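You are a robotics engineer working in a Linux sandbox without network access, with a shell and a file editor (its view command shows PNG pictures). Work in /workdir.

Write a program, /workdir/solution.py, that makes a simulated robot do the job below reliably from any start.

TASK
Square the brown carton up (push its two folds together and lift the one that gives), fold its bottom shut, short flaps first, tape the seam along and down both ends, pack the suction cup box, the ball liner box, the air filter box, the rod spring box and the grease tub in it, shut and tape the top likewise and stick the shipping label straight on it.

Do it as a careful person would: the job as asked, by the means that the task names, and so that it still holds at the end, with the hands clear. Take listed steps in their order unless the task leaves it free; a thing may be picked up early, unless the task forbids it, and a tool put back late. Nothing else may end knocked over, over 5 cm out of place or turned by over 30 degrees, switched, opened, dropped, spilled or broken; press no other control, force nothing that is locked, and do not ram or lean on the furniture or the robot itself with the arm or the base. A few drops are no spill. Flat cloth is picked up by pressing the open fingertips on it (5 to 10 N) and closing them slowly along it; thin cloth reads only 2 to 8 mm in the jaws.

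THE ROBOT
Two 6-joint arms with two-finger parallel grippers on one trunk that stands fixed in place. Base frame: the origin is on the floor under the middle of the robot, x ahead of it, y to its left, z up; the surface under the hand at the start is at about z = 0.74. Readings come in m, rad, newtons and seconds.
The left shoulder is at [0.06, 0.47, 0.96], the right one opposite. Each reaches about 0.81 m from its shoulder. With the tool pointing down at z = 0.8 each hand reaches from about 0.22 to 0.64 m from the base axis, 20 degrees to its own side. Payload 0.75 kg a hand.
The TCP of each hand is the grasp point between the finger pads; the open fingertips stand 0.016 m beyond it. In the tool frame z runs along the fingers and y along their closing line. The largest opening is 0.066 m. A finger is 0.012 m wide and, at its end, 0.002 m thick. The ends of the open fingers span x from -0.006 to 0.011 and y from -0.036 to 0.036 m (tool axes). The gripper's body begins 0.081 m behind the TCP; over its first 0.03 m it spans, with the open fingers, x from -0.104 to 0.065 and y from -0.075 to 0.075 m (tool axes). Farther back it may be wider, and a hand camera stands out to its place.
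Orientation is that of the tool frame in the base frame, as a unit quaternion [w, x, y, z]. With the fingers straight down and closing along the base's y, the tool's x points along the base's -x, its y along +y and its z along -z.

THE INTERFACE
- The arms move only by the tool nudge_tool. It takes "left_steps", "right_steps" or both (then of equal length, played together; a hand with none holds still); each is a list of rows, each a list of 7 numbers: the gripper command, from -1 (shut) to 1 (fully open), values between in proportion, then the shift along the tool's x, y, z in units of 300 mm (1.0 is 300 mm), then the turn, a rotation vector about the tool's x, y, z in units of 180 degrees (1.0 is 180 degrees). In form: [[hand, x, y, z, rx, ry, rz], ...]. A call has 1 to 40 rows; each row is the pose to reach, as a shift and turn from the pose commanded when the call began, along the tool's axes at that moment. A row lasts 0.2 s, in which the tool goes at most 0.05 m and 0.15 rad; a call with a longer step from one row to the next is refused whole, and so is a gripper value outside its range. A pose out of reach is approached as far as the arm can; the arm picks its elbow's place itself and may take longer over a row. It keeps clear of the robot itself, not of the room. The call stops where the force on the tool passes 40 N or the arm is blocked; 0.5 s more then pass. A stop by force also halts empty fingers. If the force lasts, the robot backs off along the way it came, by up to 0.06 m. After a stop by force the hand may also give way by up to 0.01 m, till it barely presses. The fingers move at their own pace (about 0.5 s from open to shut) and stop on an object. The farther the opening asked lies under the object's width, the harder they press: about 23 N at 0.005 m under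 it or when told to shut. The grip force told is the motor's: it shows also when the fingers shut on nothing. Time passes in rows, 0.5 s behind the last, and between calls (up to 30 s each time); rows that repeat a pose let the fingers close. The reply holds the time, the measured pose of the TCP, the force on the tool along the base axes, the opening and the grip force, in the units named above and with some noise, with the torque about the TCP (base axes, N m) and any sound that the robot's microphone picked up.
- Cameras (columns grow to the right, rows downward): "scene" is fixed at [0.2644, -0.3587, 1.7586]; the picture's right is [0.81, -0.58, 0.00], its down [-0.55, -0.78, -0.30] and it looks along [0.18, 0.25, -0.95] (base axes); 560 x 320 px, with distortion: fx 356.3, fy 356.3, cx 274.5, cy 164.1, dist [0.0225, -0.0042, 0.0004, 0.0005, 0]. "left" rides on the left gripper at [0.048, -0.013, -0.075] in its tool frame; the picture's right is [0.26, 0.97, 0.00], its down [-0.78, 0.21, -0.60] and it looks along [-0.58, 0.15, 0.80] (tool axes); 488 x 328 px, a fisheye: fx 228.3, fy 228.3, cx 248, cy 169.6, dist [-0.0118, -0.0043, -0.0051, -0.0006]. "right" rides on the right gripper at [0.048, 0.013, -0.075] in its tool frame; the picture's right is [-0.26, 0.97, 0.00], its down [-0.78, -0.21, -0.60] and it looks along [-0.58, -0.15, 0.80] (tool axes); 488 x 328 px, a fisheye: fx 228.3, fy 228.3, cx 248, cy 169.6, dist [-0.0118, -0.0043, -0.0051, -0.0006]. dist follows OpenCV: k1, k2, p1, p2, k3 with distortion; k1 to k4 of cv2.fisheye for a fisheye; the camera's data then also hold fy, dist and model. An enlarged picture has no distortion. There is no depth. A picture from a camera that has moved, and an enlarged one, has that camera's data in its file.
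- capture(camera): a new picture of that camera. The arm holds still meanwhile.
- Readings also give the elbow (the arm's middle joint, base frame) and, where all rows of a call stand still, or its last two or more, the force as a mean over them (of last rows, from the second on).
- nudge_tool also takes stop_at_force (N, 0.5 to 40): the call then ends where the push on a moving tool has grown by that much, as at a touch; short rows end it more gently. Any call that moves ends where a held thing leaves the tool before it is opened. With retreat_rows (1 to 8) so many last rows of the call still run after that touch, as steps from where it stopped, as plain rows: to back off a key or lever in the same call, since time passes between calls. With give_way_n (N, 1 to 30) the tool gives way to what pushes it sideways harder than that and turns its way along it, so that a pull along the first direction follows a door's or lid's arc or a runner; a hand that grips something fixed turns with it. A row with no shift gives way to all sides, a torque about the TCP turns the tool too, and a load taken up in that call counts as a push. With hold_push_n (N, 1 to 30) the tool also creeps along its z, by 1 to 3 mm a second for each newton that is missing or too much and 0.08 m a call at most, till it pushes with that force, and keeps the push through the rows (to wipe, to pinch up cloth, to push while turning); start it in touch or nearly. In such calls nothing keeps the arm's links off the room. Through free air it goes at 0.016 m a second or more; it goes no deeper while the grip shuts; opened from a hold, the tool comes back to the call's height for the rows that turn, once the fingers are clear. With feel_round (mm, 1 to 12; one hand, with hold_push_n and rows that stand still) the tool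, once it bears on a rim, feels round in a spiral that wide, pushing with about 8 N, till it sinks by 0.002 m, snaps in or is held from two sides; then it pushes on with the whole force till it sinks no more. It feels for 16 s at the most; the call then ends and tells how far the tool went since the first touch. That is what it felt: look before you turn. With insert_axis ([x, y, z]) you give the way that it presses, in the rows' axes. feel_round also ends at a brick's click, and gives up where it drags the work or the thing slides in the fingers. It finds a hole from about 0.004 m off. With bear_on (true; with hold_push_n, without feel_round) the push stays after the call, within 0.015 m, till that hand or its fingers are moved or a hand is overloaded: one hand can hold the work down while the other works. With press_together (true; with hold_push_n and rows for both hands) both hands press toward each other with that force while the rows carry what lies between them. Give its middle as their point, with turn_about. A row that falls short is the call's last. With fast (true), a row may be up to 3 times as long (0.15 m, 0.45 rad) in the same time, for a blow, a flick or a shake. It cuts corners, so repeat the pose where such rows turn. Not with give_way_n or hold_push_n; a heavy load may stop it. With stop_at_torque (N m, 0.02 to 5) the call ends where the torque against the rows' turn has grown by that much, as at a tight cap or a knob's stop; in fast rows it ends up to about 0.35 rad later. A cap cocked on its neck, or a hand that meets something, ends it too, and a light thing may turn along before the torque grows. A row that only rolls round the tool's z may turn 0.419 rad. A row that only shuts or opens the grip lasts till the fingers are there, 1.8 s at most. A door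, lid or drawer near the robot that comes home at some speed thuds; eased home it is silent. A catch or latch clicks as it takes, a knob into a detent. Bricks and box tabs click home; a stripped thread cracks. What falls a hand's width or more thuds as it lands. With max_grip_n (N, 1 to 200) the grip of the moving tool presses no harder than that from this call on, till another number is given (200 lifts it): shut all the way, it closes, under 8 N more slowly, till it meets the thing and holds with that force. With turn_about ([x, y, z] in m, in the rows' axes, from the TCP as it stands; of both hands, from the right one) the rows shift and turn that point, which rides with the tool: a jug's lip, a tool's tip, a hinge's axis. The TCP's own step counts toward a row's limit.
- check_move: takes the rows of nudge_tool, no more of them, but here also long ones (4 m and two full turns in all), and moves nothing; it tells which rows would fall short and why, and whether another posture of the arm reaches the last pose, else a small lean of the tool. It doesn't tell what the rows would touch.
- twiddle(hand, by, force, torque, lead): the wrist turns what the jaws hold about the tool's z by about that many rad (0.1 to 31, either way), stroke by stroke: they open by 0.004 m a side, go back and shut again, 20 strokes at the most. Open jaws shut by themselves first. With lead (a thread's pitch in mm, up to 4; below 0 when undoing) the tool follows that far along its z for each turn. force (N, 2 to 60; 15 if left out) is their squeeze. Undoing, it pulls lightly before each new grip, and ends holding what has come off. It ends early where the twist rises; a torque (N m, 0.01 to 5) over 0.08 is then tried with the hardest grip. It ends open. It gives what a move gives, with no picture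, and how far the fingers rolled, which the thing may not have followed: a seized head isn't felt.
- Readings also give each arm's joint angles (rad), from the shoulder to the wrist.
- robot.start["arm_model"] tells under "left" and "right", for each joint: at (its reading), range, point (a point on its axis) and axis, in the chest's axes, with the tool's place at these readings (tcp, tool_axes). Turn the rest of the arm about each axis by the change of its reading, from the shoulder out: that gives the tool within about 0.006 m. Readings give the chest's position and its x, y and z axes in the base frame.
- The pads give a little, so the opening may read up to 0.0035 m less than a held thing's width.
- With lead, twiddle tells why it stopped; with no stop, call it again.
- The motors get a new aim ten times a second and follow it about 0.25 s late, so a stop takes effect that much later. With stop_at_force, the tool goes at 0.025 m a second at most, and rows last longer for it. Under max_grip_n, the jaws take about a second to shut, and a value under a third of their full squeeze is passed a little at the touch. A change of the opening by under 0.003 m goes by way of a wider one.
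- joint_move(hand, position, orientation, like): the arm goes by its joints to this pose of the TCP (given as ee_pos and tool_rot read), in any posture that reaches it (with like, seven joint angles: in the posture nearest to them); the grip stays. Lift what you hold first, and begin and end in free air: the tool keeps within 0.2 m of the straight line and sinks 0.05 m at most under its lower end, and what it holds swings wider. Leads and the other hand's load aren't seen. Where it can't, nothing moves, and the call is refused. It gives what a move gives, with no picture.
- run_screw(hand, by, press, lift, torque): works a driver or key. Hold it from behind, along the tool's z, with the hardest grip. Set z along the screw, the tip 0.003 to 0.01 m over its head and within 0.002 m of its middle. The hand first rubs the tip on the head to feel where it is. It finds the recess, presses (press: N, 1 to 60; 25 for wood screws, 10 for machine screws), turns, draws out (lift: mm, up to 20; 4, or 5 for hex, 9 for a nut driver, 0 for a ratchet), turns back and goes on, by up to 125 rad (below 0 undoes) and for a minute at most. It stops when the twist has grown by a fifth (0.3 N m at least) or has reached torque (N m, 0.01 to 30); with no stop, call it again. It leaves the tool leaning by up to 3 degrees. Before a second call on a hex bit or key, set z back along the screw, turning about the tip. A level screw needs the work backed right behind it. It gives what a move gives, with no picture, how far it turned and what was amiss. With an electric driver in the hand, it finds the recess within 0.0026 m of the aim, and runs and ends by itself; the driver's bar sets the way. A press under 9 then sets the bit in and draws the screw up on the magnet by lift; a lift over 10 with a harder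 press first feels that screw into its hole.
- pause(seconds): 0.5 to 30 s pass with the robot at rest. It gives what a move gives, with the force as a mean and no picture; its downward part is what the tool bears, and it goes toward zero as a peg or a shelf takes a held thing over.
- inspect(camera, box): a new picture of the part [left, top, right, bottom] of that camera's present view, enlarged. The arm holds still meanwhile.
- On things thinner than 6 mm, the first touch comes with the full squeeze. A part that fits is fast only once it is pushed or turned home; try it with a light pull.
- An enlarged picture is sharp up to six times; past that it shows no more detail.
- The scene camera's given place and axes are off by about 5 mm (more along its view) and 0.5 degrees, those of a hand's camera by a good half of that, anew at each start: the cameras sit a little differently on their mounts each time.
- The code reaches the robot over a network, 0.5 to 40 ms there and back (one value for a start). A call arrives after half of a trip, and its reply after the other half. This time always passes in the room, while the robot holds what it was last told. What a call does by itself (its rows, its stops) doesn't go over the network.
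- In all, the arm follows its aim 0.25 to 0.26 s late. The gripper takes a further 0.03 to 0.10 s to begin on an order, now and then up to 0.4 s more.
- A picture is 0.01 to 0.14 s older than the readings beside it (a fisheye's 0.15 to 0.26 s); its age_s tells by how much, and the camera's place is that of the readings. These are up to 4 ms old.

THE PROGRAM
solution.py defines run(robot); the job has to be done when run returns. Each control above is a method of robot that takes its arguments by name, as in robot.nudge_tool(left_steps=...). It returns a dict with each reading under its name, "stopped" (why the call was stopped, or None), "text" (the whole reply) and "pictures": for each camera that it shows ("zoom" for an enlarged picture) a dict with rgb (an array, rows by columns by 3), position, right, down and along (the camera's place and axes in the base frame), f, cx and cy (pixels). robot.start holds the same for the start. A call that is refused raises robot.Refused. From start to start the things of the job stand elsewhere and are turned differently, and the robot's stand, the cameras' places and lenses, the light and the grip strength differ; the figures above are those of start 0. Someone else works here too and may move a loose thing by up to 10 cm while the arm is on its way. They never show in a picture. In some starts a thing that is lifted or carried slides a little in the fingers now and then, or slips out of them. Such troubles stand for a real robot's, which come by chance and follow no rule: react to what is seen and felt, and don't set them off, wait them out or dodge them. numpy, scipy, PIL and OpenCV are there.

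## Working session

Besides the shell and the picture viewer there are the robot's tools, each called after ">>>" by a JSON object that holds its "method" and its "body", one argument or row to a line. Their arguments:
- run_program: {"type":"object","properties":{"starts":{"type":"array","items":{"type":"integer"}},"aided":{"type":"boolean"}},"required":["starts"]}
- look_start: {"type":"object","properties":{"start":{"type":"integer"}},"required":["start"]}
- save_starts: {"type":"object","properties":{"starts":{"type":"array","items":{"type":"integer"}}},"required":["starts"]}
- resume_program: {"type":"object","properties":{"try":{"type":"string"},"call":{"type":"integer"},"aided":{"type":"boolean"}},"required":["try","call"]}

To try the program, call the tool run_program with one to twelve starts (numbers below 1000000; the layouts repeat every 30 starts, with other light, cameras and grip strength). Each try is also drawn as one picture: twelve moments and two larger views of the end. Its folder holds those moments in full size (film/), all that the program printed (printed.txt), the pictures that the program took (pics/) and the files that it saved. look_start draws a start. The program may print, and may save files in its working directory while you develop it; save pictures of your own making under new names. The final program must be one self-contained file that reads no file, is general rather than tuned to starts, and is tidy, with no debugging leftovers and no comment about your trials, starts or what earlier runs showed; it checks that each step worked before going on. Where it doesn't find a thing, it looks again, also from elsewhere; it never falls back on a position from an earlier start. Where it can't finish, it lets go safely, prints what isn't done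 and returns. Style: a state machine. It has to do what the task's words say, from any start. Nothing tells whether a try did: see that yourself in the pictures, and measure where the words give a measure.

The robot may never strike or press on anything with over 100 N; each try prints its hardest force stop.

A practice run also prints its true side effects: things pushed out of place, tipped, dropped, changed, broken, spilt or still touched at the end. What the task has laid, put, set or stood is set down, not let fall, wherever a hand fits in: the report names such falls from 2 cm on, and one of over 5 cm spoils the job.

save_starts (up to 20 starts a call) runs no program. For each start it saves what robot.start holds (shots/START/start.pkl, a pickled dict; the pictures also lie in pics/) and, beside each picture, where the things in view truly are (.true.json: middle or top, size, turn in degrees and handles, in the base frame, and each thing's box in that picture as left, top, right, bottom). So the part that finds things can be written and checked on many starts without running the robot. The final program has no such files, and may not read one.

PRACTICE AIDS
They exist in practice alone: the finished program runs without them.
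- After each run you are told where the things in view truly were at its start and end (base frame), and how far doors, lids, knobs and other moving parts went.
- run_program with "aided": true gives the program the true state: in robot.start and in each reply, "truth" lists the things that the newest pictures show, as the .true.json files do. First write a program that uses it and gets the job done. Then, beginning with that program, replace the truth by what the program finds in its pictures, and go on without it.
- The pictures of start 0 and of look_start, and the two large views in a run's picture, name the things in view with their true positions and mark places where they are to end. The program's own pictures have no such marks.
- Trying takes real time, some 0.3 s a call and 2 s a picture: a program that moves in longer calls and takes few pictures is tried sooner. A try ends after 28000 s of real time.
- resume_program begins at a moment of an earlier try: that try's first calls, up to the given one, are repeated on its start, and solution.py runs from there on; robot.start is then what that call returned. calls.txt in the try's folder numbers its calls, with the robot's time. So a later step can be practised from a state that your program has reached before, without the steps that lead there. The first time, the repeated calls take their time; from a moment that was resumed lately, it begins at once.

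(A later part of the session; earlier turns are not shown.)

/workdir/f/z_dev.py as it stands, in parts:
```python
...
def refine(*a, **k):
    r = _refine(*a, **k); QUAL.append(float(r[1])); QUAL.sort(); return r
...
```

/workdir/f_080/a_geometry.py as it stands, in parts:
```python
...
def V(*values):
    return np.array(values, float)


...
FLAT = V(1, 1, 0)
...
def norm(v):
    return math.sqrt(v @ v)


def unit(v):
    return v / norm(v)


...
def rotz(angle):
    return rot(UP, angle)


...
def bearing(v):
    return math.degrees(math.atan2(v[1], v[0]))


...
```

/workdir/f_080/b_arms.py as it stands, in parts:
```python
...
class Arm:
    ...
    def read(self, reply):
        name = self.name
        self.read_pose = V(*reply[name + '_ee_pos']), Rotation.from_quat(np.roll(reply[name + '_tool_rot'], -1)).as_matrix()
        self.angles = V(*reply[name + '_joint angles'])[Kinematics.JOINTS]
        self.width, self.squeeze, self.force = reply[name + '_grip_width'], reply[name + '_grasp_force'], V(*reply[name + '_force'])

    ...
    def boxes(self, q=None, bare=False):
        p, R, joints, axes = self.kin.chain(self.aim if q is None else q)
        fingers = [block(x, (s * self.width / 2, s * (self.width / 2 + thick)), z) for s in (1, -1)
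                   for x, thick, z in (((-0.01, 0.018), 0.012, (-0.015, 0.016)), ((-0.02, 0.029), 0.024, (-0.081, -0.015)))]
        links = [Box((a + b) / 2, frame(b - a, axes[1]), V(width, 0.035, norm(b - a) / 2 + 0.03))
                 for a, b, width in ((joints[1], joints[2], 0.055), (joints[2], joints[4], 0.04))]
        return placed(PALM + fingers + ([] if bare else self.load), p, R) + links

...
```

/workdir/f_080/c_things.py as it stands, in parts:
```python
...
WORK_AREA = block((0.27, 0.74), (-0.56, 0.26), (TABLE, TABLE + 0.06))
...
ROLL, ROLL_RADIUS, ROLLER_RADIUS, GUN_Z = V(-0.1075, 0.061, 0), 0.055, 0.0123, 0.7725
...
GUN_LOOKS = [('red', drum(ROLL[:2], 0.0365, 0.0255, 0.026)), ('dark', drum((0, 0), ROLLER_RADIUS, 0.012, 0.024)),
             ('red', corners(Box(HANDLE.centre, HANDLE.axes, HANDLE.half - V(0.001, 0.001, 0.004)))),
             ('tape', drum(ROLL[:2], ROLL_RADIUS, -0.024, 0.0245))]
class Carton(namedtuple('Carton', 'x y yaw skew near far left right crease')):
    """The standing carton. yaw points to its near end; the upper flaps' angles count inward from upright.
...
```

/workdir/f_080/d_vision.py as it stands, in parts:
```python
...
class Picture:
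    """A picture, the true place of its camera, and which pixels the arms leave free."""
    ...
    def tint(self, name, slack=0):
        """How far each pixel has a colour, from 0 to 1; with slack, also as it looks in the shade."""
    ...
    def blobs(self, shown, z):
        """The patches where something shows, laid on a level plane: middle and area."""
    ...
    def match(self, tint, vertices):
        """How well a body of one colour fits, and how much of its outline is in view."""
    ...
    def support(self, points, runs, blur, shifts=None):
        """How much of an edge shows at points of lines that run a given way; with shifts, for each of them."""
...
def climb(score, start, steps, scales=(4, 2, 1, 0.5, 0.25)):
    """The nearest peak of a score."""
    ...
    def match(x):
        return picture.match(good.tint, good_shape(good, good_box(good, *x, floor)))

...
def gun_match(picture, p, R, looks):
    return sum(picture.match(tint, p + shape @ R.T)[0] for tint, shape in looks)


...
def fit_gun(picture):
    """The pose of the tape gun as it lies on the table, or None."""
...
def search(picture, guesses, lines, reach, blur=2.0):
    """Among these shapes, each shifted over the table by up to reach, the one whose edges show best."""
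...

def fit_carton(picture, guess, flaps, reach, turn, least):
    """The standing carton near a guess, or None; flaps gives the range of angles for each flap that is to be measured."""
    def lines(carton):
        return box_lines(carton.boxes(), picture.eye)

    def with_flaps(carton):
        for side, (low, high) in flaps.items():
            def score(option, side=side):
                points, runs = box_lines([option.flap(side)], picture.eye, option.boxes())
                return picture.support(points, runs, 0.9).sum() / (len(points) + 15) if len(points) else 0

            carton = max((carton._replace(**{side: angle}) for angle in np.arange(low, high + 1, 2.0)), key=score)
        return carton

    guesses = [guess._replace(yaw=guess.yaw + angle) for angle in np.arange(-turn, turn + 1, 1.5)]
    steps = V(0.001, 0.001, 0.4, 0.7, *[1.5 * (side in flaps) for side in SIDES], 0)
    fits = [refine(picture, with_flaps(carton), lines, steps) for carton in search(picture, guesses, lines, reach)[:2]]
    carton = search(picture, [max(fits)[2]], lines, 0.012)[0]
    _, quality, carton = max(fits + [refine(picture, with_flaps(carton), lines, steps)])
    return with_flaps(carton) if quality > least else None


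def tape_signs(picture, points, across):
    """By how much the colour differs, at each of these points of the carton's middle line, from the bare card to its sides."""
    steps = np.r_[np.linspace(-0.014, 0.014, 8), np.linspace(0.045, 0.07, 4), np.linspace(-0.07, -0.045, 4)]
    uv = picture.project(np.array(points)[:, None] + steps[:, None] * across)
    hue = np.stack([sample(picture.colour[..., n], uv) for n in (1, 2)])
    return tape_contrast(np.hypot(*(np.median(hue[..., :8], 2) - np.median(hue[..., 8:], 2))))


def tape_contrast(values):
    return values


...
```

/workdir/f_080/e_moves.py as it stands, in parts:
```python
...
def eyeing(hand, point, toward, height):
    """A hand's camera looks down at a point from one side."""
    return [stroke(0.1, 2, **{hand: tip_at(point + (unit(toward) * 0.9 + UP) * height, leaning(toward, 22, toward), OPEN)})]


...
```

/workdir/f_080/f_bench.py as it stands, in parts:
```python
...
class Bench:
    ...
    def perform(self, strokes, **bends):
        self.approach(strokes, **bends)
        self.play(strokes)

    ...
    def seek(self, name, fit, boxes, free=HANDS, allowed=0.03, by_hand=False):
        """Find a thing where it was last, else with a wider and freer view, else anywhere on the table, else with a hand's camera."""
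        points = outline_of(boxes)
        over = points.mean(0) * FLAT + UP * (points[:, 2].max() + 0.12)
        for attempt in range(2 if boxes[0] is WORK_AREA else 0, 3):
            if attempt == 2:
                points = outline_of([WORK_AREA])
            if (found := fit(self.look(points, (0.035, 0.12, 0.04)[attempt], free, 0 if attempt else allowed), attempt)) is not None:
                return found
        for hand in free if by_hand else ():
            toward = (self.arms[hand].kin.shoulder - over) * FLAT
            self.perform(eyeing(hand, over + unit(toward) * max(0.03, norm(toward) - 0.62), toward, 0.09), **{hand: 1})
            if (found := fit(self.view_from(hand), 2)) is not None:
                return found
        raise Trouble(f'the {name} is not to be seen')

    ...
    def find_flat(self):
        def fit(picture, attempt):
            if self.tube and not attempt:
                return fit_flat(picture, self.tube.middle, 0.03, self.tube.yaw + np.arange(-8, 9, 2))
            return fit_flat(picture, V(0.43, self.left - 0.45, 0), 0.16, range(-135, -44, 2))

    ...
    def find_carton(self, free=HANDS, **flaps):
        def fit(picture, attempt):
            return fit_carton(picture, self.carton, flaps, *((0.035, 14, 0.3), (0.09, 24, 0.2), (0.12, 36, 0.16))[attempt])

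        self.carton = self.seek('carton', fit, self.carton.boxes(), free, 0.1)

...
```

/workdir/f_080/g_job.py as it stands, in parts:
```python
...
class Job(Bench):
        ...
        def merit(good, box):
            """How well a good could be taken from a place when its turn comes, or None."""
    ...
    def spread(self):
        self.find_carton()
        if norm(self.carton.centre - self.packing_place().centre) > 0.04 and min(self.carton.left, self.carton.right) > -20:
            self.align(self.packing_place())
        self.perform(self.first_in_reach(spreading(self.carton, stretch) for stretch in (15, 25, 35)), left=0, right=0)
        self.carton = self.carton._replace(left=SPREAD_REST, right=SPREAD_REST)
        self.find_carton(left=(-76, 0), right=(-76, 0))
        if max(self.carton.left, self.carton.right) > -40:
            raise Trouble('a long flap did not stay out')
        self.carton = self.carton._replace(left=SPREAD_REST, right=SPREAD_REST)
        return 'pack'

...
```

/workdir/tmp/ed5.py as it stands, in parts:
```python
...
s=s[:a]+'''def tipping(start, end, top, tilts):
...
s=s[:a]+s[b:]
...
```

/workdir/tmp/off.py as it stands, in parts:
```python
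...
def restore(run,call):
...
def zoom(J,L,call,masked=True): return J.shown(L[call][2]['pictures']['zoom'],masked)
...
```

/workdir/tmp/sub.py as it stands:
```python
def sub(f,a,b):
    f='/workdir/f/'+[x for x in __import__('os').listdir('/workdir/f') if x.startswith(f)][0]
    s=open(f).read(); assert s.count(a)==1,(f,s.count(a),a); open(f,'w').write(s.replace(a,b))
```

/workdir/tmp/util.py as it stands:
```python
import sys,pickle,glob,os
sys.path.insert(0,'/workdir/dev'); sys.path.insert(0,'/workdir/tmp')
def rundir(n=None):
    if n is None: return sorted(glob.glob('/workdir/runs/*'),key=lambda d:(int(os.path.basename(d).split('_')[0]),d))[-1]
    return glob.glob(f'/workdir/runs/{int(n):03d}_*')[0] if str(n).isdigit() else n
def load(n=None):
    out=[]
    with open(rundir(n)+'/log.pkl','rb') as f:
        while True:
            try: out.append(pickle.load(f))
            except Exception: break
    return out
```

```bash
cd /workdir; cat f/b_arms.py | sed -n 130,329p
```

```text
        """The rows of one call for a plan, as far as they turn the tool by less than half a turn."""
        p0, R0 = self.told
        rows = ([min(1.0, 2 * opening / OPEN - 1), *((p - p0) @ R0 / 0.3).tolist(), *(rvec(R0.T @ R) / math.pi).tolist()]
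                for (p, R), opening, _ in plan)
        return list(itertools.takewhile(lambda row: math.hypot(*row[4:]) < 0.9, rows))

    @property
    def pose(self):
        (p, R), (p0, R0), (p1, R1) = self.read_pose, self.kin.pose(self.angles), self.kin.pose(self.angles + self.offsets)
        return p + p1 - p0, R1 @ R0.T @ R

    @property
    def goal(self):
        return self.kin.pose(self.aim)

    @property
    def tip(self):
        p, R = self.pose
        return p + R @ TIP

    @property
    def lag(self):
        """How far the tool is held off its goal."""
        return self.pose[0] - self.goal[0]

    def points(self, q, opening=None):
        """Points on the hand, the back of the elbow, the forearm and the load in a posture."""
        p, R, joints, axes = self.kin.chain(q)
        parts = [hand_points(p, R, self.opening if opening is None else opening),
                 joints[2] + 0.06 * cross(unit(joints[2] - joints[1]), axes[1]) + LINK_POINTS]
        parts += [joints[2] + (joints[4] - joints[2]) * share + LINK_POINTS for share in np.linspace(0, 1, 6)]
        return np.vstack(parts + [p + skin(box, 0.03) @ R.T for box in self.load])

    def strength(self, point, direction):
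        """How hard the waist can push there in a level direction."""
        return WAIST_TORQUE / max(0.3, abs(cross(point - self.kin.shoulder, direction)[2]))

    def boxes(self, q=None, bare=False):
        p, R, joints, axes = self.kin.chain(self.aim if q is None else q)
        fingers = [block(x, (s * self.width / 2, s * (self.width / 2 + thick)), z) for s in (1, -1)
                   for x, thick, z in (((-0.01, 0.018), 0.012, (-0.015, 0.016)), ((-0.02, 0.029), 0.024, (-0.081, -0.015)))]
        links = [Box((a + b) / 2, frame(b - a, axes[1]), V(width, 0.035, norm(b - a) / 2 + 0.03))
                 for a, b, width in ((joints[1], joints[2], 0.055), (joints[2], joints[4], 0.04))]
        return placed(PALM + fingers + ([] if bare else self.load), p, R) + links

    def follow(self, keys, q, step=0.25):
        """The postures along keys from the posture q on, or None where the arm cannot follow them."""
        way = []
        for p, R, *_ in keys:
            p0, R0 = self.kin.pose(q)
            turn = rvec(R @ R0.T)
            count = math.ceil(max(norm(p - p0) / 0.2, norm(turn), 1e-6) / step)
            for share in np.arange(1, count + 1) / count:
                last, q = q, self.kin.nearest(p0 + share * (p - p0), rmat(share * turn) @ R0, q)
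                if q is None or np.abs(q - last).max() > 1.0:
                    return None
            way.append(q)
        return way


class Arms:
    """Both arms, moved in true coordinates."""

    def __init__(self, robot):
        self.robot = robot
        self.left, self.right = Arm('left', robot.start), Arm('right', robot.start)
        self.shoulders, self.heard = (self.left.kin.shoulder, self.right.kin.shoulder), []

    def __getitem__(self, hand):
        return getattr(self, hand)

    def call(self, hands, control, **arguments):
        """Run a control of the robot; a move that ends early is a Trouble."""
        try:
            reply = getattr(self.robot, control)(**arguments)
        except self.robot.Refused as refusal:
            raise Trouble(f'{control} was refused: {refusal}') from refusal
        self.left.read(reply)
        self.right.read(reply)
        lines = reply['text'].split('\n')
        self.heard += [sound for line in lines if line.startswith('heard: ') for sound in line[7:].split(', ')]
        short = [line for line in lines if 'out of reach' in line]
        if reply['stopped'] or short:
            for hand in hands:
                self[hand].give_up_aim(sagging=not reply['stopped'])
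            raise Trouble(reply['stopped'] or short[0])

    def move(self, speed=0.12, turn=0.6, hold=0, **ways):
        """Move one hand or both through keys along straight lines; they pass their n-th keys together."""
        ways = {hand: [way] if isinstance(way, tuple) else list(way) for hand, way in ways.items()}
        count = max(map(len, ways.values()))
        for hand, way in ways.items():
            keys = [(*self[hand].goal, self[hand].opening, self[hand].push)]
            for key in way + way[-1:] * (count - len(way)):
                keys.append((*key, *(keys[-1][2], np.zeros(3))[len(key) - 2:]))
            ways[hand] = keys
        spans = np.max([[max(norm(b[0] - a[0]) / speed, norm(rvec(b[1] @ a[1].T)) / turn, norm(b[3] - a[3]) / 12, 1e-3)
                         for a, b in zip(way, way[1:])] for way in ways.values()], axis=0)
        times = np.r_[0, np.cumsum(spans)]
        ticks = math.ceil(times[-1] / 0.2)
        phases = np.interp(np.r_[np.arange(1, ticks + 1) / ticks, np.ones(hold)] * times[-1], times, np.arange(count + 1))
        plans = {hand: self.plan(self[hand], way, phases) for hand, way in ways.items()}
        while any(plans.values()):
            rows = {hand: self[hand].rows(plan[:40]) for hand, plan in plans.items()}
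            count = min(map(len, rows.values()))
            for hand, plan in plans.items():
                self[hand].opening = plan[count - 1][1]
            self.call(plans, 'nudge_tool', **{hand + '_steps': part[:count] for hand, part in rows.items()})
            for hand, plan in plans.items():
                self[hand].told, _, self[hand].aim = plan[count - 1]
                del plan[:count]

    @staticmethod
    def plan(arm, keys, phases):
        """For each row: the pose to ask for, the opening and the true posture."""
        q, rows = arm.aim, []
        for phase in phases:
            n = min(len(keys) - 2, max(0, math.ceil(phase - 1e-9) - 1))
            (p0, R0, _, push0), (p1, R1, opening, push1), share = keys[n], keys[n + 1], phase - n
            last, q = q, arm.kin.nearest(p0 + share * (p1 - p0), rmat(share * rvec(R1 @ R0.T)) @ R0, q)
            if q is None or np.abs(q - last).max() > 0.9:
                raise Trouble(f'the {arm.name} hand cannot reach {p1.round(3)}')
            arm.stick, arm.push = np.clip(arm.stick + 2 * (q - last), -STICK, STICK), push0 + share * (push1 - push0)
            rows.append((arm.command(q), float(opening), q))
        return rows

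    def grip(self, hand, opening, rows=4):
        self.move(**{hand: (*self[hand].goal, opening)}, hold=rows - 1)

    def limit_grip(self, hand, force):
        arm = self[hand]
        self.call([hand], 'nudge_tool', max_grip_n=force, **{hand + '_steps': arm.rows([(arm.told, arm.opening, arm.aim)] * 3)})

    @contextmanager
    def eased(self, hand, force):
        """Hold the grip down to a force for a while."""
        try:
            self.limit_grip(hand, force)
            yield
        finally:
            self.limit_grip(hand, 200)

    def settle(self, *hands):
        """Take out what the hands lag in free air."""
        for arm in map(self.__getitem__, hands):
            arm.trim = arm.trim + arm.aim - arm.angles - arm.offsets
        self.move(**{hand: self[hand].goal for hand in hands}, hold=1)

    def swing(self, hand, posture, step=1.5):
        """Go to a posture along the straight line between the joint angles, by other steps where the robot declines one."""
        arm = self[hand]
        start = arm.aim
        count = math.ceil(np.abs(posture - start).max() / step + 1e-9)
        for n in range(1, count + 1):
            q = start + (posture - start) * n / count
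            if n < count and abs(q[4]) < 0.25:
                q[4] = math.copysign(0.25, posture[4])
            arm.stick, arm.trim, arm.push = STICK * np.sign(q - arm.aim), np.zeros(6), np.zeros(3)
            p, R = arm.command(q)
            try:
                self.call([hand], 'joint_move', hand=hand, position=p.tolist(), like=np.insert(q - arm.offsets, 2, 0).tolist(),
                          orientation=np.roll(Rotation.from_matrix(R).as_quat(), 1).tolist())
            except Trouble as trouble:
                if not trouble.__cause__ or (n == count and step < 0.5):
                    raise
                if n == count:
                    self.swing(hand, posture, step / 2)
            else:
                arm.told, arm.aim = (p, R), q

    def glide(self, hand, posture):
        """The same at a gentle pace, with the wrist bent as it is."""
        arm = self[hand]
        count = math.ceil(np.abs(posture - arm.aim).max() / 0.12 + 1e-9)
        self.move(**{hand: [arm.kin.pose(q) for q in np.linspace(arm.aim, posture, count + 1)[1:]]}, speed=0.15, turn=0.5)

    def route(self, hand, posture, obstacles):
        """Postures that lead to this one clear of the obstacles and of the other arm."""
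        arm = self[hand]
        solids = Solids(obstacles + self[OTHER[hand]].boxes())
        ends = [(q, solids.gap(arm.points(q))) for q in (arm.aim, posture)]

        def clear(q):
            wanted = min([0.03] + [min(gap - 0.003, 0.015) + 0.04 * np.abs(q - end).max() for end, gap in ends])
            return arm.kin.slack(q) > 0 and q[1] > min(-0.85, posture[1], arm.aim[1]) - 0.01 and solids.gap(arm.points(q)) > wanted

        def open_line(a, b):
            return all(map(clear, np.linspace(a, b, int(np.abs(a - b).max() / 0.05) + 2)[1:]))

        lifts = [V(0, -lift, 0, 0, 0, 0) for lift in (0, 0.15, 0.3, 0.5, 0.75, 1.0)]
        starts = [arm.aim + lift for lift in lifts if open_line(arm.aim, arm.aim + lift)]
        goals = [posture + lift for lift in lifts if open_line(posture, posture + lift)]
        ways = sorted(([a, b] for a in starts for b in goals), key=lambda way: -way[0][1] - way[1][1])
        chance = np.random.default_rng(0)
        ways += [[a, (a + b) / 2 + chance.normal(0, V(0.4, 0.4, 0.4, 0.6, 0.5, 0.6)), b] for a, b in ways[:8] * 25]
        for way in ways:
            if all(map(clear, way)) and all(map(open_line, way, way[1:])):
                way = [arm.aim] + way + [posture]
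                return [b for a, b in zip(way, way[1:]) if np.abs(a - b).max() > 1e-6]
        raise Trouble(f'there is no free way for the {hand} hand')
```

```bash
cd /workdir/tmp; cat > e1.py <<'EOF'
from sub import sub
sub('d_','''def fit_carton(picture, guess, flaps, reach, turn, least):
    """The standing carton near a guess, or None; flaps gives the range of angles for each flap that is to be measured."""
''','''def fit_carton(picture, guess, flaps, trust, reach, turn, least):
    """The standing carton near a guess, or None.

    flaps gives the range of angles for each flap that is to be measured; a fit right at the guess counts trust times.
    """
''')
sub('d_','''                return picture.support(points, runs, 0.9).sum() / (len(points) + 15) if len(points) else 0
''','''                shown = picture.support(points, runs, 0.9).sum() / (len(points) + 15) if len(points) else 0
                return shown - 0.0025 * max(0, abs(getattr(option, side) - getattr(guess, side)) - 15)
''')
sub('d_','''    guesses = [guess._replace(yaw=guess.yaw + angle) for angle in np.arange(-turn, turn + 1, 1.5)]
''','''    def merit(fit):
        return fit[0] * (trust if norm(fit[2].centre - guess.centre) < 0.014 and abs(fit[2].yaw - guess.yaw) < 6 else 1)

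    guesses = [guess._replace(yaw=guess.yaw + angle) for angle in np.arange(-turn, turn + 1, 1.5)]
''')
sub('d_','''    fits = [refine(picture, with_flaps(carton), lines, steps) for carton in search(picture, guesses, lines, reach)[:2]]
    carton = search(picture, [max(fits)[2]], lines, 0.012)[0]
    _, quality, carton = max(fits + [refine(picture, with_flaps(carton), lines, steps)])
''','''    starts = search(picture, guesses, lines, reach)[:2] + search(picture, [guess], lines, 0.006)
    fits = [refine(picture, with_flaps(carton), lines, steps) for carton in starts]
    carton = search(picture, [max(fits, key=merit)[2]], lines, 0.012)[0]
    _, quality, carton = max(fits + [refine(picture, with_flaps(carton), lines, steps)], key=merit)
''')
sub('d_','''    return tape_contrast(np.hypot(*(np.median(hue[..., :8], 2) - np.median(hue[..., 8:], 2))))


def tape_contrast(values):
    return values
''','''    return np.hypot(*(np.median(hue[..., :8], 2) - np.median(hue[..., 8:], 2)))
''')
sub('f_','''        def fit(picture, attempt):
            return fit_carton(picture, self.carton, flaps, *((0.035, 14, 0.3), (0.09, 24, 0.2), (0.12, 36, 0.16))[attempt])
''','''        """Find the standing carton; while no hand is free it is held, and hardly moves."""
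        def fit(picture, attempt):
            window = ((0.035, 14, 0.3), (0.09, 24, 0.2), (0.12, 36, 0.16))[attempt]
            return fit_carton(picture, self.carton, flaps, 1.05 if free else 1.3, *window)
''')
sub('f_','''        for hand in free if by_hand else ():
            toward = (self.arms[hand].kin.shoulder - over) * FLAT
            self.perform(eyeing(hand, over + unit(toward) * max(0.03, norm(toward) - 0.62), toward, 0.09), **{hand: 1})
''','''        spots = [(hand, over) for hand in free]
        if boxes[0] is WORK_AREA:
            spots = [(hand, V(0.45, y, over[2])) for hand, y in (('right', -0.46), ('left', 0.16), ('right', -0.15))]
        for hand, over in spots if by_hand else ():
            toward = (self.arms[hand].kin.shoulder - over) * FLAT
            self.perform(eyeing(hand, over + unit(toward) * max(0.03, norm(toward) - 0.62), toward, 0.09), **{hand: 1})
''')
sub('g_','self.find_carton(left=(-76, 0), right=(-76, 0))','self.find_carton(left=(-84, 0), right=(-84, 0))')
EOF
python3 e1.py; grep -n "tape_contrast\|fit_carton\|def seek\|def find_carton" ../f/z_dev.py fake.py
cat > t1.py <<'EOF'
import sys; sys.path.insert(0,'/workdir/tmp')
from off import *
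cv2.setNumThreads(1)
def show(c): return None if c is None else np.round([c.x*1e3,c.y*1e3,*c[2:8]]).astype(int).tolist()
if sys.argv[1]=='0':
    for k,g in ((364,(401,-153,145,-4)),(402,(392,-136,145,-1))):
        J,L=restore('080_start37',k); P=zoom(J,L,k); c=Carton(g[0]/1e3,g[1]/1e3,g[2],g[3],90,90,90,90,.922)
        print(k,[show(fit_carton(P,c,{},t,0.035,14,0.3)) for t in (1,1.15,1.3)])
    J,L=restore('080_start37',733); P=zoom(J,L,733)
    print('37',show(fit_carton(P,Carton(.415,-.159,133,0,68,68,-16,-16,.846),dict(near=(0,76),far=(0,76)),1.05,.035,14,.3)))
    J,L=restore('080_start89',469); P=zoom(J,L,469)
    print('89',show(J.carton),show(fit_carton(P,J.carton._replace(left=-63,right=-63),dict(left=(-84,0),right=(-84,0)),1.05,.035,14,.3)))
    for run,ks,cr in (('080_start86',((711,375,-99,145),(725,369,-105,142),(764,366,-104,141)),.846),('080_start37',((340,400,-157,145),(378,395,-143,144),(416,381,-129,142)),.922)):
        for k,x,y,yaw in ks:
            J,L=restore(run,k); P=zoom(J,L,k)
            print(run,k,show(fit_carton(P,Carton(x/1e3,y/1e3,yaw,0,90,90,53,53,cr),dict(left=(-20,90),right=(-20,90)),1.05,.035,14,.3)))
else:
    from util import load
    L=load('/workdir/runs/080_start81')
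    for i,l in enumerate(L[:16]):
        pics=l[2].get('pictures',{}) if isinstance(l[2],dict) else {}
        for name,d in pics.items():
            if name not in('zoom',): continue
            P=Picture(d,np.eye(3),np.zeros(3))
            def pose(x): return V(x[0], x[1], GUN_Z) - rotz(x[2]) @ ROLL, rotz(x[2])
            def score(x): return gun_match(P, *pose(x), GUN_LOOKS)
            for m,a in P.blobs(P.tint('red'),GUN_Z+0.026):
                if a>0.0005:
                    yaw=max(range(-90,90,3),key=lambda t:score((*m,t))); x=climb(score,(*m,yaw),V(.001,.001,.5))
                    print(i,l[0],m.round(3),round(a,4),x.round(3),round(score(x),2))
EOF
(python3 t1.py 0 > t1_0.txt 2>&1 &) ; python3 t1.py 1; sleep 12; cat t1_0.txt
```

```text
../f/z_dev.py:105:    def seek(s, name, *a, **k):
../f/z_dev.py:141:def tape_contrast(v): print('  TAPE', (100 * v).round().astype(int)); return v
fake.py:43:    def seek(s,name,fit,boxes,free=HANDS,allowed=0.03,by_hand=False):
3 inspect [ 0.487 -0.458] 0.003 [ 0.484 -0.464 -7.375] 0.97
3 inspect [0.351 0.096] 0.003 [ 0.352  0.097 22.25 ] 0.71
4 inspect [0.351 0.095] 0.0031 [ 0.356  0.085 24.5  ] 0.64
5 inspect [ 0.487 -0.458] 0.0031 [ 0.483 -0.464 -7.125] 0.98
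5 inspect [0.351 0.096] 0.0031 [ 0.352  0.098 22.   ] 0.71
6 inspect [ 0.487 -0.458] 0.003 [ 0.483 -0.464 -7.   ] 0.97
6 inspect [0.351 0.096] 0.003 [ 0.353  0.096 22.   ] 0.71
```

```bash
cd /workdir/tmp; cat t1_0.txt; cat > e2.py <<'EOF'
from sub import sub
sub('d_','''    found = []
    for middle, area in picture.blobs(picture.tint('red'), GUN_Z + 0.026):
        if 0.0025 < area < 0.006:
            yaw = max(range(-90, 90, 3), key=lambda angle: score((*middle, angle)))
            found.append(climb(score, (*middle, yaw), V(0.001, 0.001, 0.5)))
    best = max(found, key=score, default=None)
    return pose(best) if found and score(best) > 1.3 else None
''','''    def seen(x):
        p, R = pose(x)
        return np.mean([picture.match(tint, p + shape @ R.T)[1] for tint, shape in GUN_LOOKS])

    found = []
    for middle, area in picture.blobs(picture.tint('red'), GUN_Z + 0.026):
        if 0.002 < area < 0.006:
            yaw = max(range(-90, 90, 3), key=lambda angle: score((*middle, angle)))
            found.append(climb(score, (*middle, yaw), V(0.001, 0.001, 0.5)))
    best = max(found, key=score, default=None)
    return pose(best) if found and score(best) > max(0.88, 1.35 * seen(best) - 0.05) else None
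''')
EOF
python3 e2.py; cat > t2.py <<'EOF'
import sys; sys.path.insert(0,'/workdir/tmp')
from off import *
from util import load
L=load('/workdir/runs/080_start81')
for i in (3,4,5,6):
    P=Picture(L[i][2]['pictures']['zoom'],np.eye(3),np.zeros(3)); g=fit_gun(P)
    print(i,g and (g[0].round(3),round(bearing(g[1][:,0]),1),np.mean([P.match(t,g[0]+s@g[1].T)[1] for t,s in GUN_LOOKS])))
EOF
python3 t2.py; sleep 5; cat t1_0.txt; grep -n "SEE gun" /workdir/runs/073_start*/out.txt | grep -E "start(21|51|81)" | head -5
```

```text
364 [[395, -154, 145, -1, 90, 90, 90, 90], [395, -154, 145, -1, 90, 90, 90, 90], [395, -154, 145, -1, 90, 90, 90, 90]]
402 [[388, -141, 144, -1, 90, 90, 90, 90], [388, -141, 144, -1, 90, 90, 90, 90], [388, -141, 144, -1, 90, 90, 90, 90]]
37 [414, -157, 132, 3, 68, 70, -16, -16]
89 [413, -154, 127, 2, 0, 0, -62, 0] [412, -154, 127, 2, 0, 0, -84, -84]
080_start86 711 [375, -99, 145, 0, 90, 90, 44, 22]
080_start86 725 [370, -105, 142, 2, 90, 90, 44, 20]
080_start86 764 [366, -104, 141, 2, 90, 90, 44, 20]
080_start37 340 [400, -157, 145, -7, 90, 90, 58, 90]
080_start37 378 [388, -139, 144, 0, 90, 90, 88, 90]
080_start37 416 [380, -128, 142, -2, 90, 90, 90, 90]
3 (array([ 0.582, -0.538,  0.772]), -7.4, np.float32(0.41796875))
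4 None
5 (array([ 0.582, -0.538,  0.772]), -7.1, np.float32(0.4189453))
6 (array([ 0.582, -0.538,  0.772]), -7.0, np.float32(0.4192708))
364 [[395, -154, 145, -1, 90, 90, 90, 90], [395, -154, 145, -1, 90, 90, 90, 90], [395, -154, 145, -1, 90, 90, 90, 90]]
402 [[388, -141, 144, -1, 90, 90, 90, 90], [388, -141, 144, -1, 90, 90, 90, 90], [388, -141, 144, -1, 90, 90, 90, 90]]
37 [414, -157, 132, 3, 68, 70, -16, -16]
89 [413, -154, 127, 2, 0, 0, -62, 0] [412, -154, 127, 2, 0, 0, -84, -84]
080_start86 711 [375, -99, 145, 0, 90, 90, 44, 22]
080_start86 725 [370, -105, 142, 2, 90, 90, 44, 20]
080_start86 764 [366, -104, 141, 2, 90, 90, 44, 20]
080_start37 340 [400, -157, 145, -7, 90, 90, 58, 90]
080_start37 378 [388, -139, 144, 0, 90, 90, 88, 90]
080_start37 416 [380, -128, 142, -2, 90, 90, 90, 90]
```

```bash
cd /workdir; sed -n '/== 619 hold_flaps/,/== 690 check_tape/p' runs/080_start86/out.txt | cut -c1-150 | head -60; sed -n 88,128p f/b_arms.py; cat > tmp/t3.py <<'EOF'
import sys; sys.path.insert(0,'/workdir/tmp')
from util import load
L=load('/workdir/runs/080_start86')
for i in range(620,662):
    r=L[i][2]
    if 'left_ee_pos' in r: print(i,L[i][0],[k for k in L[i][1] if 'steps' in k],r['left_ee_pos'],r['left_force'],r['stopped'])
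EOF
python3 tmp/t3.py | cut -c1-170
```

```text
== 619 hold_flaps t=1005 cpu=76
  620 SEE carton (438 -140) yaw 147 skew 2 flaps [90. 90. 90. 90.] ERR (-2 -1) -0.1 true ft87 rt90 bt90 lt90 rw88 bw92 fb90 bb90 q 0.47 cpu 0.5
  622 s L (346 -79 919) lag(-0 1 1) F(-3 8 0) w12 
  623 m L (379 -101 868) lag(-1 1 2) F(-3 9 1) w66 
  624 m L (383 -105 846) lag(3 -3 20) F(-4 6 14) w66 >> ft90
  WAY (0, 55)
  625 m R (410 -239 945) lag(2 1 -3) F(6 5 -1) w66 >> C(440 -141 748)146 SPRI(358 -126 761)-124/0
== 625 take_gun t=1015 cpu=77
  626 SEE tape gun (563 -487 772) yaw 4.0 q 0.00 cpu 0.1
  628 s R (491 -519 854) lag(1 -0 1) F(1 -0 2) w66 
  629 m R (490 -519 800) lag(-0 -0 1) F(1 0 1) w55 
  630 HAND tape gun (0 -2)
  631 m R (487 -518 796) lag(-3 1 -3) F(-4 1 2) w55 
  632 m R (488 -520 753) lag(-2 -0 -0) F(1 0 2) w55 
  633 m R (487 -520 752) lag(-3 0 -2) F(-3 1 2) w55 
  634 m R (488 -520 752) lag(-3 -0 -2) F(-3 1 4) w22 
  STOP stopped in row 9 (right hand): the held thing left the tool; the commanded pose is now the measured one
  636 m R (534 -517 848) lag(-0 -0 -0) F(4 0 0) w0 >> GUN(538 -510 769)10/0 bt87 ft88
take_gun: stopped in row 9 (right hand): the held thing left the tool; the commanded pose is now the measured one
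  638 m R (535 -517 851) lag(0 -0 3) F(4 -1 -1) w12 
  639 m R (528 -519 953) lag(-1 -2 5) F(-0 1 -3) w12 
  641 s R (331 -460 1066) lag(1 -0 2) F(5 0 3) w12 >> bt84 ft85
== 641 take_gun t=1037 cpu=77
  642 s R (201 -470 1066) lag(1 0 2) F(2 1 3) w12 
  643 SEE tape gun (564 -492 772) yaw 9.9 q 0.00 cpu 0.2
  645 s R (494 -530 853) lag(-1 1 -0) F(-6 1 1) w12 
  646 m R (496 -531 800) lag(1 0 1) F(2 -1 2) w55 
  647 HAND tape gun (0 -3)
  648 m R (496 -531 798) lag(1 -0 -0) F(1 0 2) w55 
  649 m R (494 -533 754) lag(-1 -0 -0) F(0 1 3) w55 
  650 m R (494 -533 753) lag(-1 -0 -0) F(-1 0 2) w55 >> bt82
  651 m R (493 -534 753) lag(-2 -1 -1) F(-4 2 2) w22 >> ft83
  653 m R (609 -513 905) lag(-5 -2 -7) F(-11 2 -5) w22 >> GUN(646 -479 900)25/27
  654 m R (610 -512 1010) lag(-3 -1 -13) F(1 -1 -8) w22 >> GUN(645 -479 1000)22/32
== 655 seat_gun t=1056 cpu=78
  657 m R (339 -329 1099) lag(-1 -2 -3) F(2 4 -3) w22 >> GUN(361 -374 1096)-46/98
  658 m R (346 -311 1061) lag(-2 -0 -4) F(0 0 -2) w22 >> GUN(368 -354 1062)-49/90
  659 m R (346 -311 1059) lag(-2 -0 -5) F(0 -2 -4) w22 
  SEAT Seat(droop=51.25, along=-0.19925, across=-0.00925) {'name': 'red tape gun', 'centre': [0.368, -0.354, 1.061], 'size': [0.307, 0.125, 0.058], 'y
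== 660 tape t=1068 cpu=79
  661 SEE carton (437 -143) yaw 146 skew 2 flaps [90. 90. 90. 90.] ERR (-3 -1) 0.3 true lt90 ft81 bt80 lw88 lb90 bw92 rt90 q 0.45 cpu 0.5
  WAY (0, 55)
  662 m R (544 -219 1158) lag(3 -1 -11) F(-7 -3 -9) w22 >> GUN(566 -247 1125)-21/94 bt80
  663 m R (564 -210 1081) lag(0 -2 -5) F(-3 -1 -5) w22 >> GUN(582 -239 1048)-43/88
  664 m R (565 -208 1082) lag(1 -0 -4) F(-3 -1 -4) w22 
  665 m R (599 -230 988) lag(-1 2 -3) F(-10 -2 -5) w22 >> GUN(609 -253 949)-120/88
  666 m R (570 -205 985) lag(-6 10 -6) F(13 0 -4) w23 rip >> GUN(585 -231 947)-44/89
  667 m R (553 -192 1029) lag(-7 12 -5) F(10 0 -3) w23 rip rip >> GUN(571 -220 994)-34/90 ft80
  668 m R (533 -192 1033) lag(5 -9 -8) F(8 2 -2) w22 >> GUN(552 -222 998)-38/89
  669 m R (489 -171 1027) lag(23 -29 -13) F(14 -2 -5) w25 >> C(429 -148 748)141 CUP(485 -198 767)-129/0 FILT(411 -181 764)-129/0 GREA(452 -133 763)0/0
  670 m L (409 21 927) lag(4 -5 21) F(4 -6 -1) w66 >> C(379 -97 748)145 CUP(436 -143 767)-125/0 FILT(362 -131 763)-125/0 GREA(399 -81 762)0/0 GUN(488 
  672 s L (464 -101 930) lag(-0 1 2) F(-7 6 0) w66 
  673 m L (466 -101 876) lag(1 0 8) F(1 -0 5) w0 >> ft49
  674 m L (474 -103 849) lag(9 -2 25) F(-3 5 12) w0 >> ft90
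  676 m R (264 -9 1004) lag(1 -2 -8) F(1 -6 -2) w22 snap >> GUN(292 -51 986)-41/85 bt26 lt93
  677 m R (177 50 935) lag(-1 0 2) F(1 -8 2) w22 >> GUN(208 6 941)-38/87
  678 m R (215 26 934) lag(-0 1 1) F(-2 9 -3) w22 >> GUN(246 -18 940)-39/87
  679 m R (223 23 935) lag(8 -2 1) F(-2 8 -3) w22 >> GUN(253 -22 941)-40/87 lt91
  680 m R (227 21 935) lag(12 -4 2) F(-4 8 -2) w22 >> GUN(257 -24 941)-40/88
  681 m R (226 24 910) lag(11 -2 15) F(-2 0 9) w23 >> GUN(254 -20 923)-40/88
        """What the arm's weight and the answer to a push of the tool ask of each joint."""
        p, R, points, axes = self.chain(q)
        masses = ((0.8, 0.3 * points[1] + 0.7 * points[2]), (0.33, 0.45 * points[2] + 0.55 * points[3]),
                  (0.4, (points[3] + points[4]) / 2), (0.1, (points[4] + points[5]) / 2),
                  (0.55, p - R @ V(0.008, 0, 0.115)))
        torque = (np.cross(push, p - points) * axes).sum(1)
        for n, (mass, centre) in enumerate(masses, 2):
            lever = centre - points[:n]
            torque[:n] += 9.81 * mass * (lever[:, 0] * axes[:n, 1] - lever[:, 1] * axes[:n, 0])
        return torque


class Arm:
    """One arm: its readings, the errors of its joints, and what it was last told."""

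    def __init__(self, name, start):
        self.name = name
        self.kin = Kinematics(start['arm_model'][name], V(*start['chest position']))
        self.offsets = np.zeros(6)      # true joint angles less the readings
        self.load = []                  # boxes that it carries, in the tool frame
        self.read(start)
        self.give_up_aim(sagging=True)
        self.opening = self.width

    def read(self, reply):
        name = self.name
        self.read_pose = V(*reply[name + '_ee_pos']), Rotation.from_quat(np.roll(reply[name + '_tool_rot'], -1)).as_matrix()
        self.angles = V(*reply[name + '_joint angles'])[Kinematics.JOINTS]
        self.width, self.squeeze, self.force = reply[name + '_grip_width'], reply[name + '_grasp_force'], V(*reply[name + '_force'])

    def give_up_aim(self, sagging=False):
        """Take the present posture as the aim, as the robot does when a move ends early."""
        self.stick, self.trim, self.push = np.zeros(6), np.zeros(6), np.zeros(3)
        self.aim = self.angles + self.offsets
        self.told = self.command(self.aim) if sagging else self.read_pose

    def command(self, q):
        """The pose to ask for, so that the soft joints come to rest in the true posture q."""
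        q = q - self.offsets
        return self.kin.pose(q - SAG * self.kin.torques(q, self.push) + self.stick + self.trim)

621 joint_move [] [0.2458, -0.0989, 0.8888] [-2.6, 6.3, 0.6] None
622 joint_move [] [0.3414, -0.0787, 0.9375] [-3.0, 7.5, 0.1] None
623 nudge_tool ['left_steps'] [0.3748, -0.1, 0.887] [-3.2, 8.6, 1.0] None
624 nudge_tool ['left_steps'] [0.3784, -0.1043, 0.8649] [-4.3, 5.9, 13.7] None
625 nudge_tool ['right_steps'] [0.3787, -0.1054, 0.865] [-2.9, 5.6, 13.2] None
627 joint_move [] [0.3787, -0.1055, 0.865] [-3.0, 6.0, 13.0] None
628 joint_move [] [0.3787, -0.1055, 0.8651] [-3.3, 5.2, 11.1] None
629 nudge_tool ['right_steps'] [0.3788, -0.1055, 0.8651] [-3.0, 5.9, 13.1] None
631 nudge_tool ['right_steps'] [0.3788, -0.1055, 0.8651] [-3.1, 5.4, 12.1] None
632 nudge_tool ['right_steps'] [0.3788, -0.1055, 0.8651] [-3.6, 5.0, 12.6] None
633 nudge_tool ['right_steps'] [0.3788, -0.1055, 0.8651] [-3.6, 4.6, 13.6] None
634 nudge_tool ['right_steps'] [0.3788, -0.1056, 0.8651] [-3.2, 4.3, 12.6] None
635 nudge_tool ['right_steps'] [0.3788, -0.1056, 0.865] [-2.9, 4.2, 12.3] None
636 nudge_tool ['right_steps'] [0.379, -0.1062, 0.8678] [-3.3, 5.8, 5.1] stopped in row 9 (right hand): the held thing left the tool; the commanded pose is now the measur
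637 nudge_tool ['right_steps'] [0.379, -0.1063, 0.8683] [-2.3, 3.2, 3.1] None
638 nudge_tool ['right_steps'] [0.3792, -0.1064, 0.8689] [-1.5, 3.0, 4.0] None
639 nudge_tool ['right_steps'] [0.3791, -0.1063, 0.8692] [-2.2, 2.9, 4.8] None
640 joint_move [] [0.3792, -0.1064, 0.8697] [-2.3, 3.2, 4.5] None
641 joint_move [] [0.3794, -0.1067, 0.8703] [-2.2, 3.0, 4.9] None
642 joint_move [] [0.3794, -0.1068, 0.8706] [-1.8, 2.0, 4.5] None
644 joint_move [] [0.3795, -0.1069, 0.8711] [-1.3, 1.7, 4.7] None
645 joint_move [] [0.3795, -0.107, 0.8714] [-1.4, 0.6, 3.8] None
646 nudge_tool ['right_steps'] [0.3795, -0.107, 0.8716] [-1.5, 1.2, 4.2] None
648 nudge_tool ['right_steps'] [0.3794, -0.1071, 0.8716] [-1.4, 1.6, 3.4] None
649 nudge_tool ['right_steps'] [0.3794, -0.1071, 0.8719] [-0.4, 1.8, 4.7] None
650 nudge_tool ['right_steps'] [0.3795, -0.1071, 0.872] [-1.2, 1.9, 4.0] None
651 nudge_tool ['right_steps'] [0.3796, -0.1072, 0.8722] [-1.0, 1.4, 5.2] None
652 nudge_tool ['right_steps'] [0.3796, -0.1072, 0.8723] [-2.3, 0.9, 3.8] None
653 nudge_tool ['right_steps'] [0.3796, -0.1073, 0.8727] [-1.5, 1.4, 4.2] None
654 nudge_tool ['right_steps'] [0.3796, -0.1074, 0.8728] [-1.7, 1.4, 4.5] None
655 nudge_tool ['right_steps'] [0.3796, -0.1074, 0.8729] [-1.2, 0.9, 5.7] None
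656 nudge_tool ['right_steps'] [0.3796, -0.1077, 0.8733] [-0.6, 0.8, 4.0] None
657 nudge_tool ['right_steps'] [0.3796, -0.1078, 0.8735] [-0.7, 1.0, 4.7] None
658 nudge_tool ['right_steps'] [0.3796, -0.1078, 0.8735] [-1.3, 0.7, 4.8] None
659 nudge_tool ['right_steps'] [0.3796, -0.1078, 0.8736] [-2.0, 1.6, 4.1] None
```

```bash
cd /workdir; grep -H "STOP" runs/07[2389]_start*/out.txt runs/080_start*/out.txt | cut -c1-170 | head -30; cat > tmp/t3.py <<'EOF'
import sys,glob; sys.path.insert(0,'/workdir/tmp')
import numpy as np
from util import load
n=0
for d in sorted(glob.glob('/workdir/runs/07[389]_start*')+glob.glob('/workdir/runs/080_start*'))[::-1]:
    try:
        if 'STOP stopped' not in open(d+'/out.txt').read(): continue
    except Exception: continue
    L=[l for l in load(d) if isinstance(l[2],dict) and 'left_ee_pos' in l[2]]
    for i,l in enumerate(L[:-2]):
        if l[2]['stopped']:
            hs=[k[:-6] for k in l[1] if 'steps' in k] or [l[1].get('hand')]
            if len(hs)==1:
                o='left' if hs[0]=='right' else 'right'
                print(d[-11:],l[0],hs,l[2]['stopped'][:70],[(1e3*(np.array(L[j][2][o+'_ee_pos'])-L[i-1][2][o+'_ee_pos'])).round().tolist() for j in (i,i+1)],flush=True); n+=1
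    if n>8: break
EOF
timeout 40 python3 tmp/t3.py
```

```text
runs/072_start16/out.txt:  STOP stopped in row 2 (left hand): the held thing left the tool; the commanded pose is now the measured one
runs/072_start8/out.txt:  STOP left hand out of reach, approached as far as the arm can: row 6 (row 6: the arm would meet the robot's body; s
runs/072_start8/out.txt:  STOP left hand out of reach, approached as far as the arm can: row 1 (row 1: the arm would meet the robot's body; s
runs/072_start8/out.txt:  STOP left hand out of reach, approached as far as the arm can: row 6 (row 6: the arm would meet the robot's body; s
runs/072_start8/out.txt:  STOP left hand out of reach, approached as far as the arm can: row 1 (row 1: the arm would meet the robot's body; s
runs/072_start8/out.txt:  STOP left hand out of reach, approached as far as the arm can: row 6 (row 6: the arm would meet the robot's body; s
runs/072_start8/out.txt:  STOP left hand out of reach, approached as far as the arm can: row 1 (row 1: the arm would meet the robot's body; s
runs/073_start18/out.txt:  STOP stopped in row 4 (right hand): the arm was blocked (hand on something outside); the commanded pose is now the 
runs/073_start18/out.txt:  STOP stopped in row 4 (right hand): the arm was blocked (hand on something outside); the commanded pose is now the 
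runs/073_start18/out.txt:  STOP stopped in row 4 (right hand): the arm was blocked (hand on something outside); the commanded pose is now the 
runs/073_start22/out.txt:  STOP joint_move was refused: it found no way there; nothing moved
runs/073_start40/out.txt:  STOP joint_move was refused: it found no way there; nothing moved
runs/073_start40/out.txt:  STOP stopped in row 14 (right hand): the held thing left the tool; the commanded pose is now the measured one
runs/073_start47/out.txt:  STOP stopped in row 11 (right hand): the held thing left the tool; the commanded pose is now the measured one
runs/078_start38/out.txt:  STOP stopped in row 5 (left hand): the held thing left the tool; the commanded pose is now the measured one
runs/079_start32/out.txt:  STOP stopped in row 4 (right hand): the force on the tool passed its limit at 54 N (the readings are from after the
runs/079_start32/out.txt:  STOP stopped (right hand): the arm was blocked; the commanded pose is now the measured one
runs/079_start32/out.txt:  STOP stopped in row 7 (right hand): the arm was blocked (upper arm on something outside); the commanded pose is now
runs/079_start32/out.txt:  STOP stopped (right hand): the arm was blocked; the commanded pose is now the measured one
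runs/079_start32/out.txt:  STOP stopped in row 7 (right hand): the arm was blocked (upper arm on something outside); the commanded pose is now
runs/079_start37/out.txt:  STOP joint_move was refused: it found no way there; nothing moved
runs/079_start37/out.txt:  STOP joint_move was refused: it found no way there; nothing moved
runs/080_start37/out.txt:  STOP joint_move was refused: it found no way there; nothing moved
runs/080_start37/out.txt:  STOP joint_move was refused: it found no way there; nothing moved
runs/080_start64/out.txt:  STOP stopped in row 3 (left hand): the held thing left the tool; the commanded pose is now the measured one
runs/080_start76/out.txt:  STOP joint_move was refused: it found no way there; nothing moved
runs/080_start83/out.txt:  STOP stopped in row 4 (left hand): the held thing left the tool; the commanded pose is now the measured one
runs/080_start86/out.txt:  STOP stopped in row 9 (right hand): the held thing left the tool; the commanded pose is now the measured one
080_start86 nudge_tool ['right'] stopped in row 9 (right hand): the held thing left the tool; the comma [[0.0, -1.0, 3.0], [0.0, -1.0, 3.0]]
080_start83 nudge_tool ['left'] stopped in row 4 (left hand): the held thing left the tool; the comman [[1.0, 0.0, 0.0], [1.0, 0.0, 0.0]]
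080_start64 nudge_tool ['left'] stopped in row 3 (left hand): the held thing left the tool; the comman [[0.0, -0.0, 0.0], [0.0, -0.0, 0.0]]
079_start32 joint_move ['right'] stopped (right hand): the arm was blocked; the commanded pose is now t [[0.0, -1.0, 0.0], [1.0, -1.0, 1.0]]
079_start32 nudge_tool ['right'] stopped in row 7 (right hand): the arm was blocked (upper arm on somet [[-0.0, 1.0, -0.0], [-0.0, 1.0, -0.0]]
079_start32 joint_move ['right'] stopped (right hand): the arm was blocked; the commanded pose is now t [[0.0, -0.0, 0.0], [0.0, -1.0, 0.0]]
078_start38 nudge_tool ['left'] stopped in row 5 (left hand): the held thing left the tool; the comman [[0.0, -0.0, -0.0], [0.0, -0.0, -0.0]]
073_start47 nudge_tool ['right'] stopped in row 11 (right hand): the held thing left the tool; the comm [[-0.0, -0.0, 0.0], [-0.0, -0.0, 0.0]]
073_start40 nudge_tool ['right'] stopped in row 14 (right hand): the held thing left the tool; the comm [[0.0, -1.0, 3.0], [0.0, -1.0, 4.0]]
```

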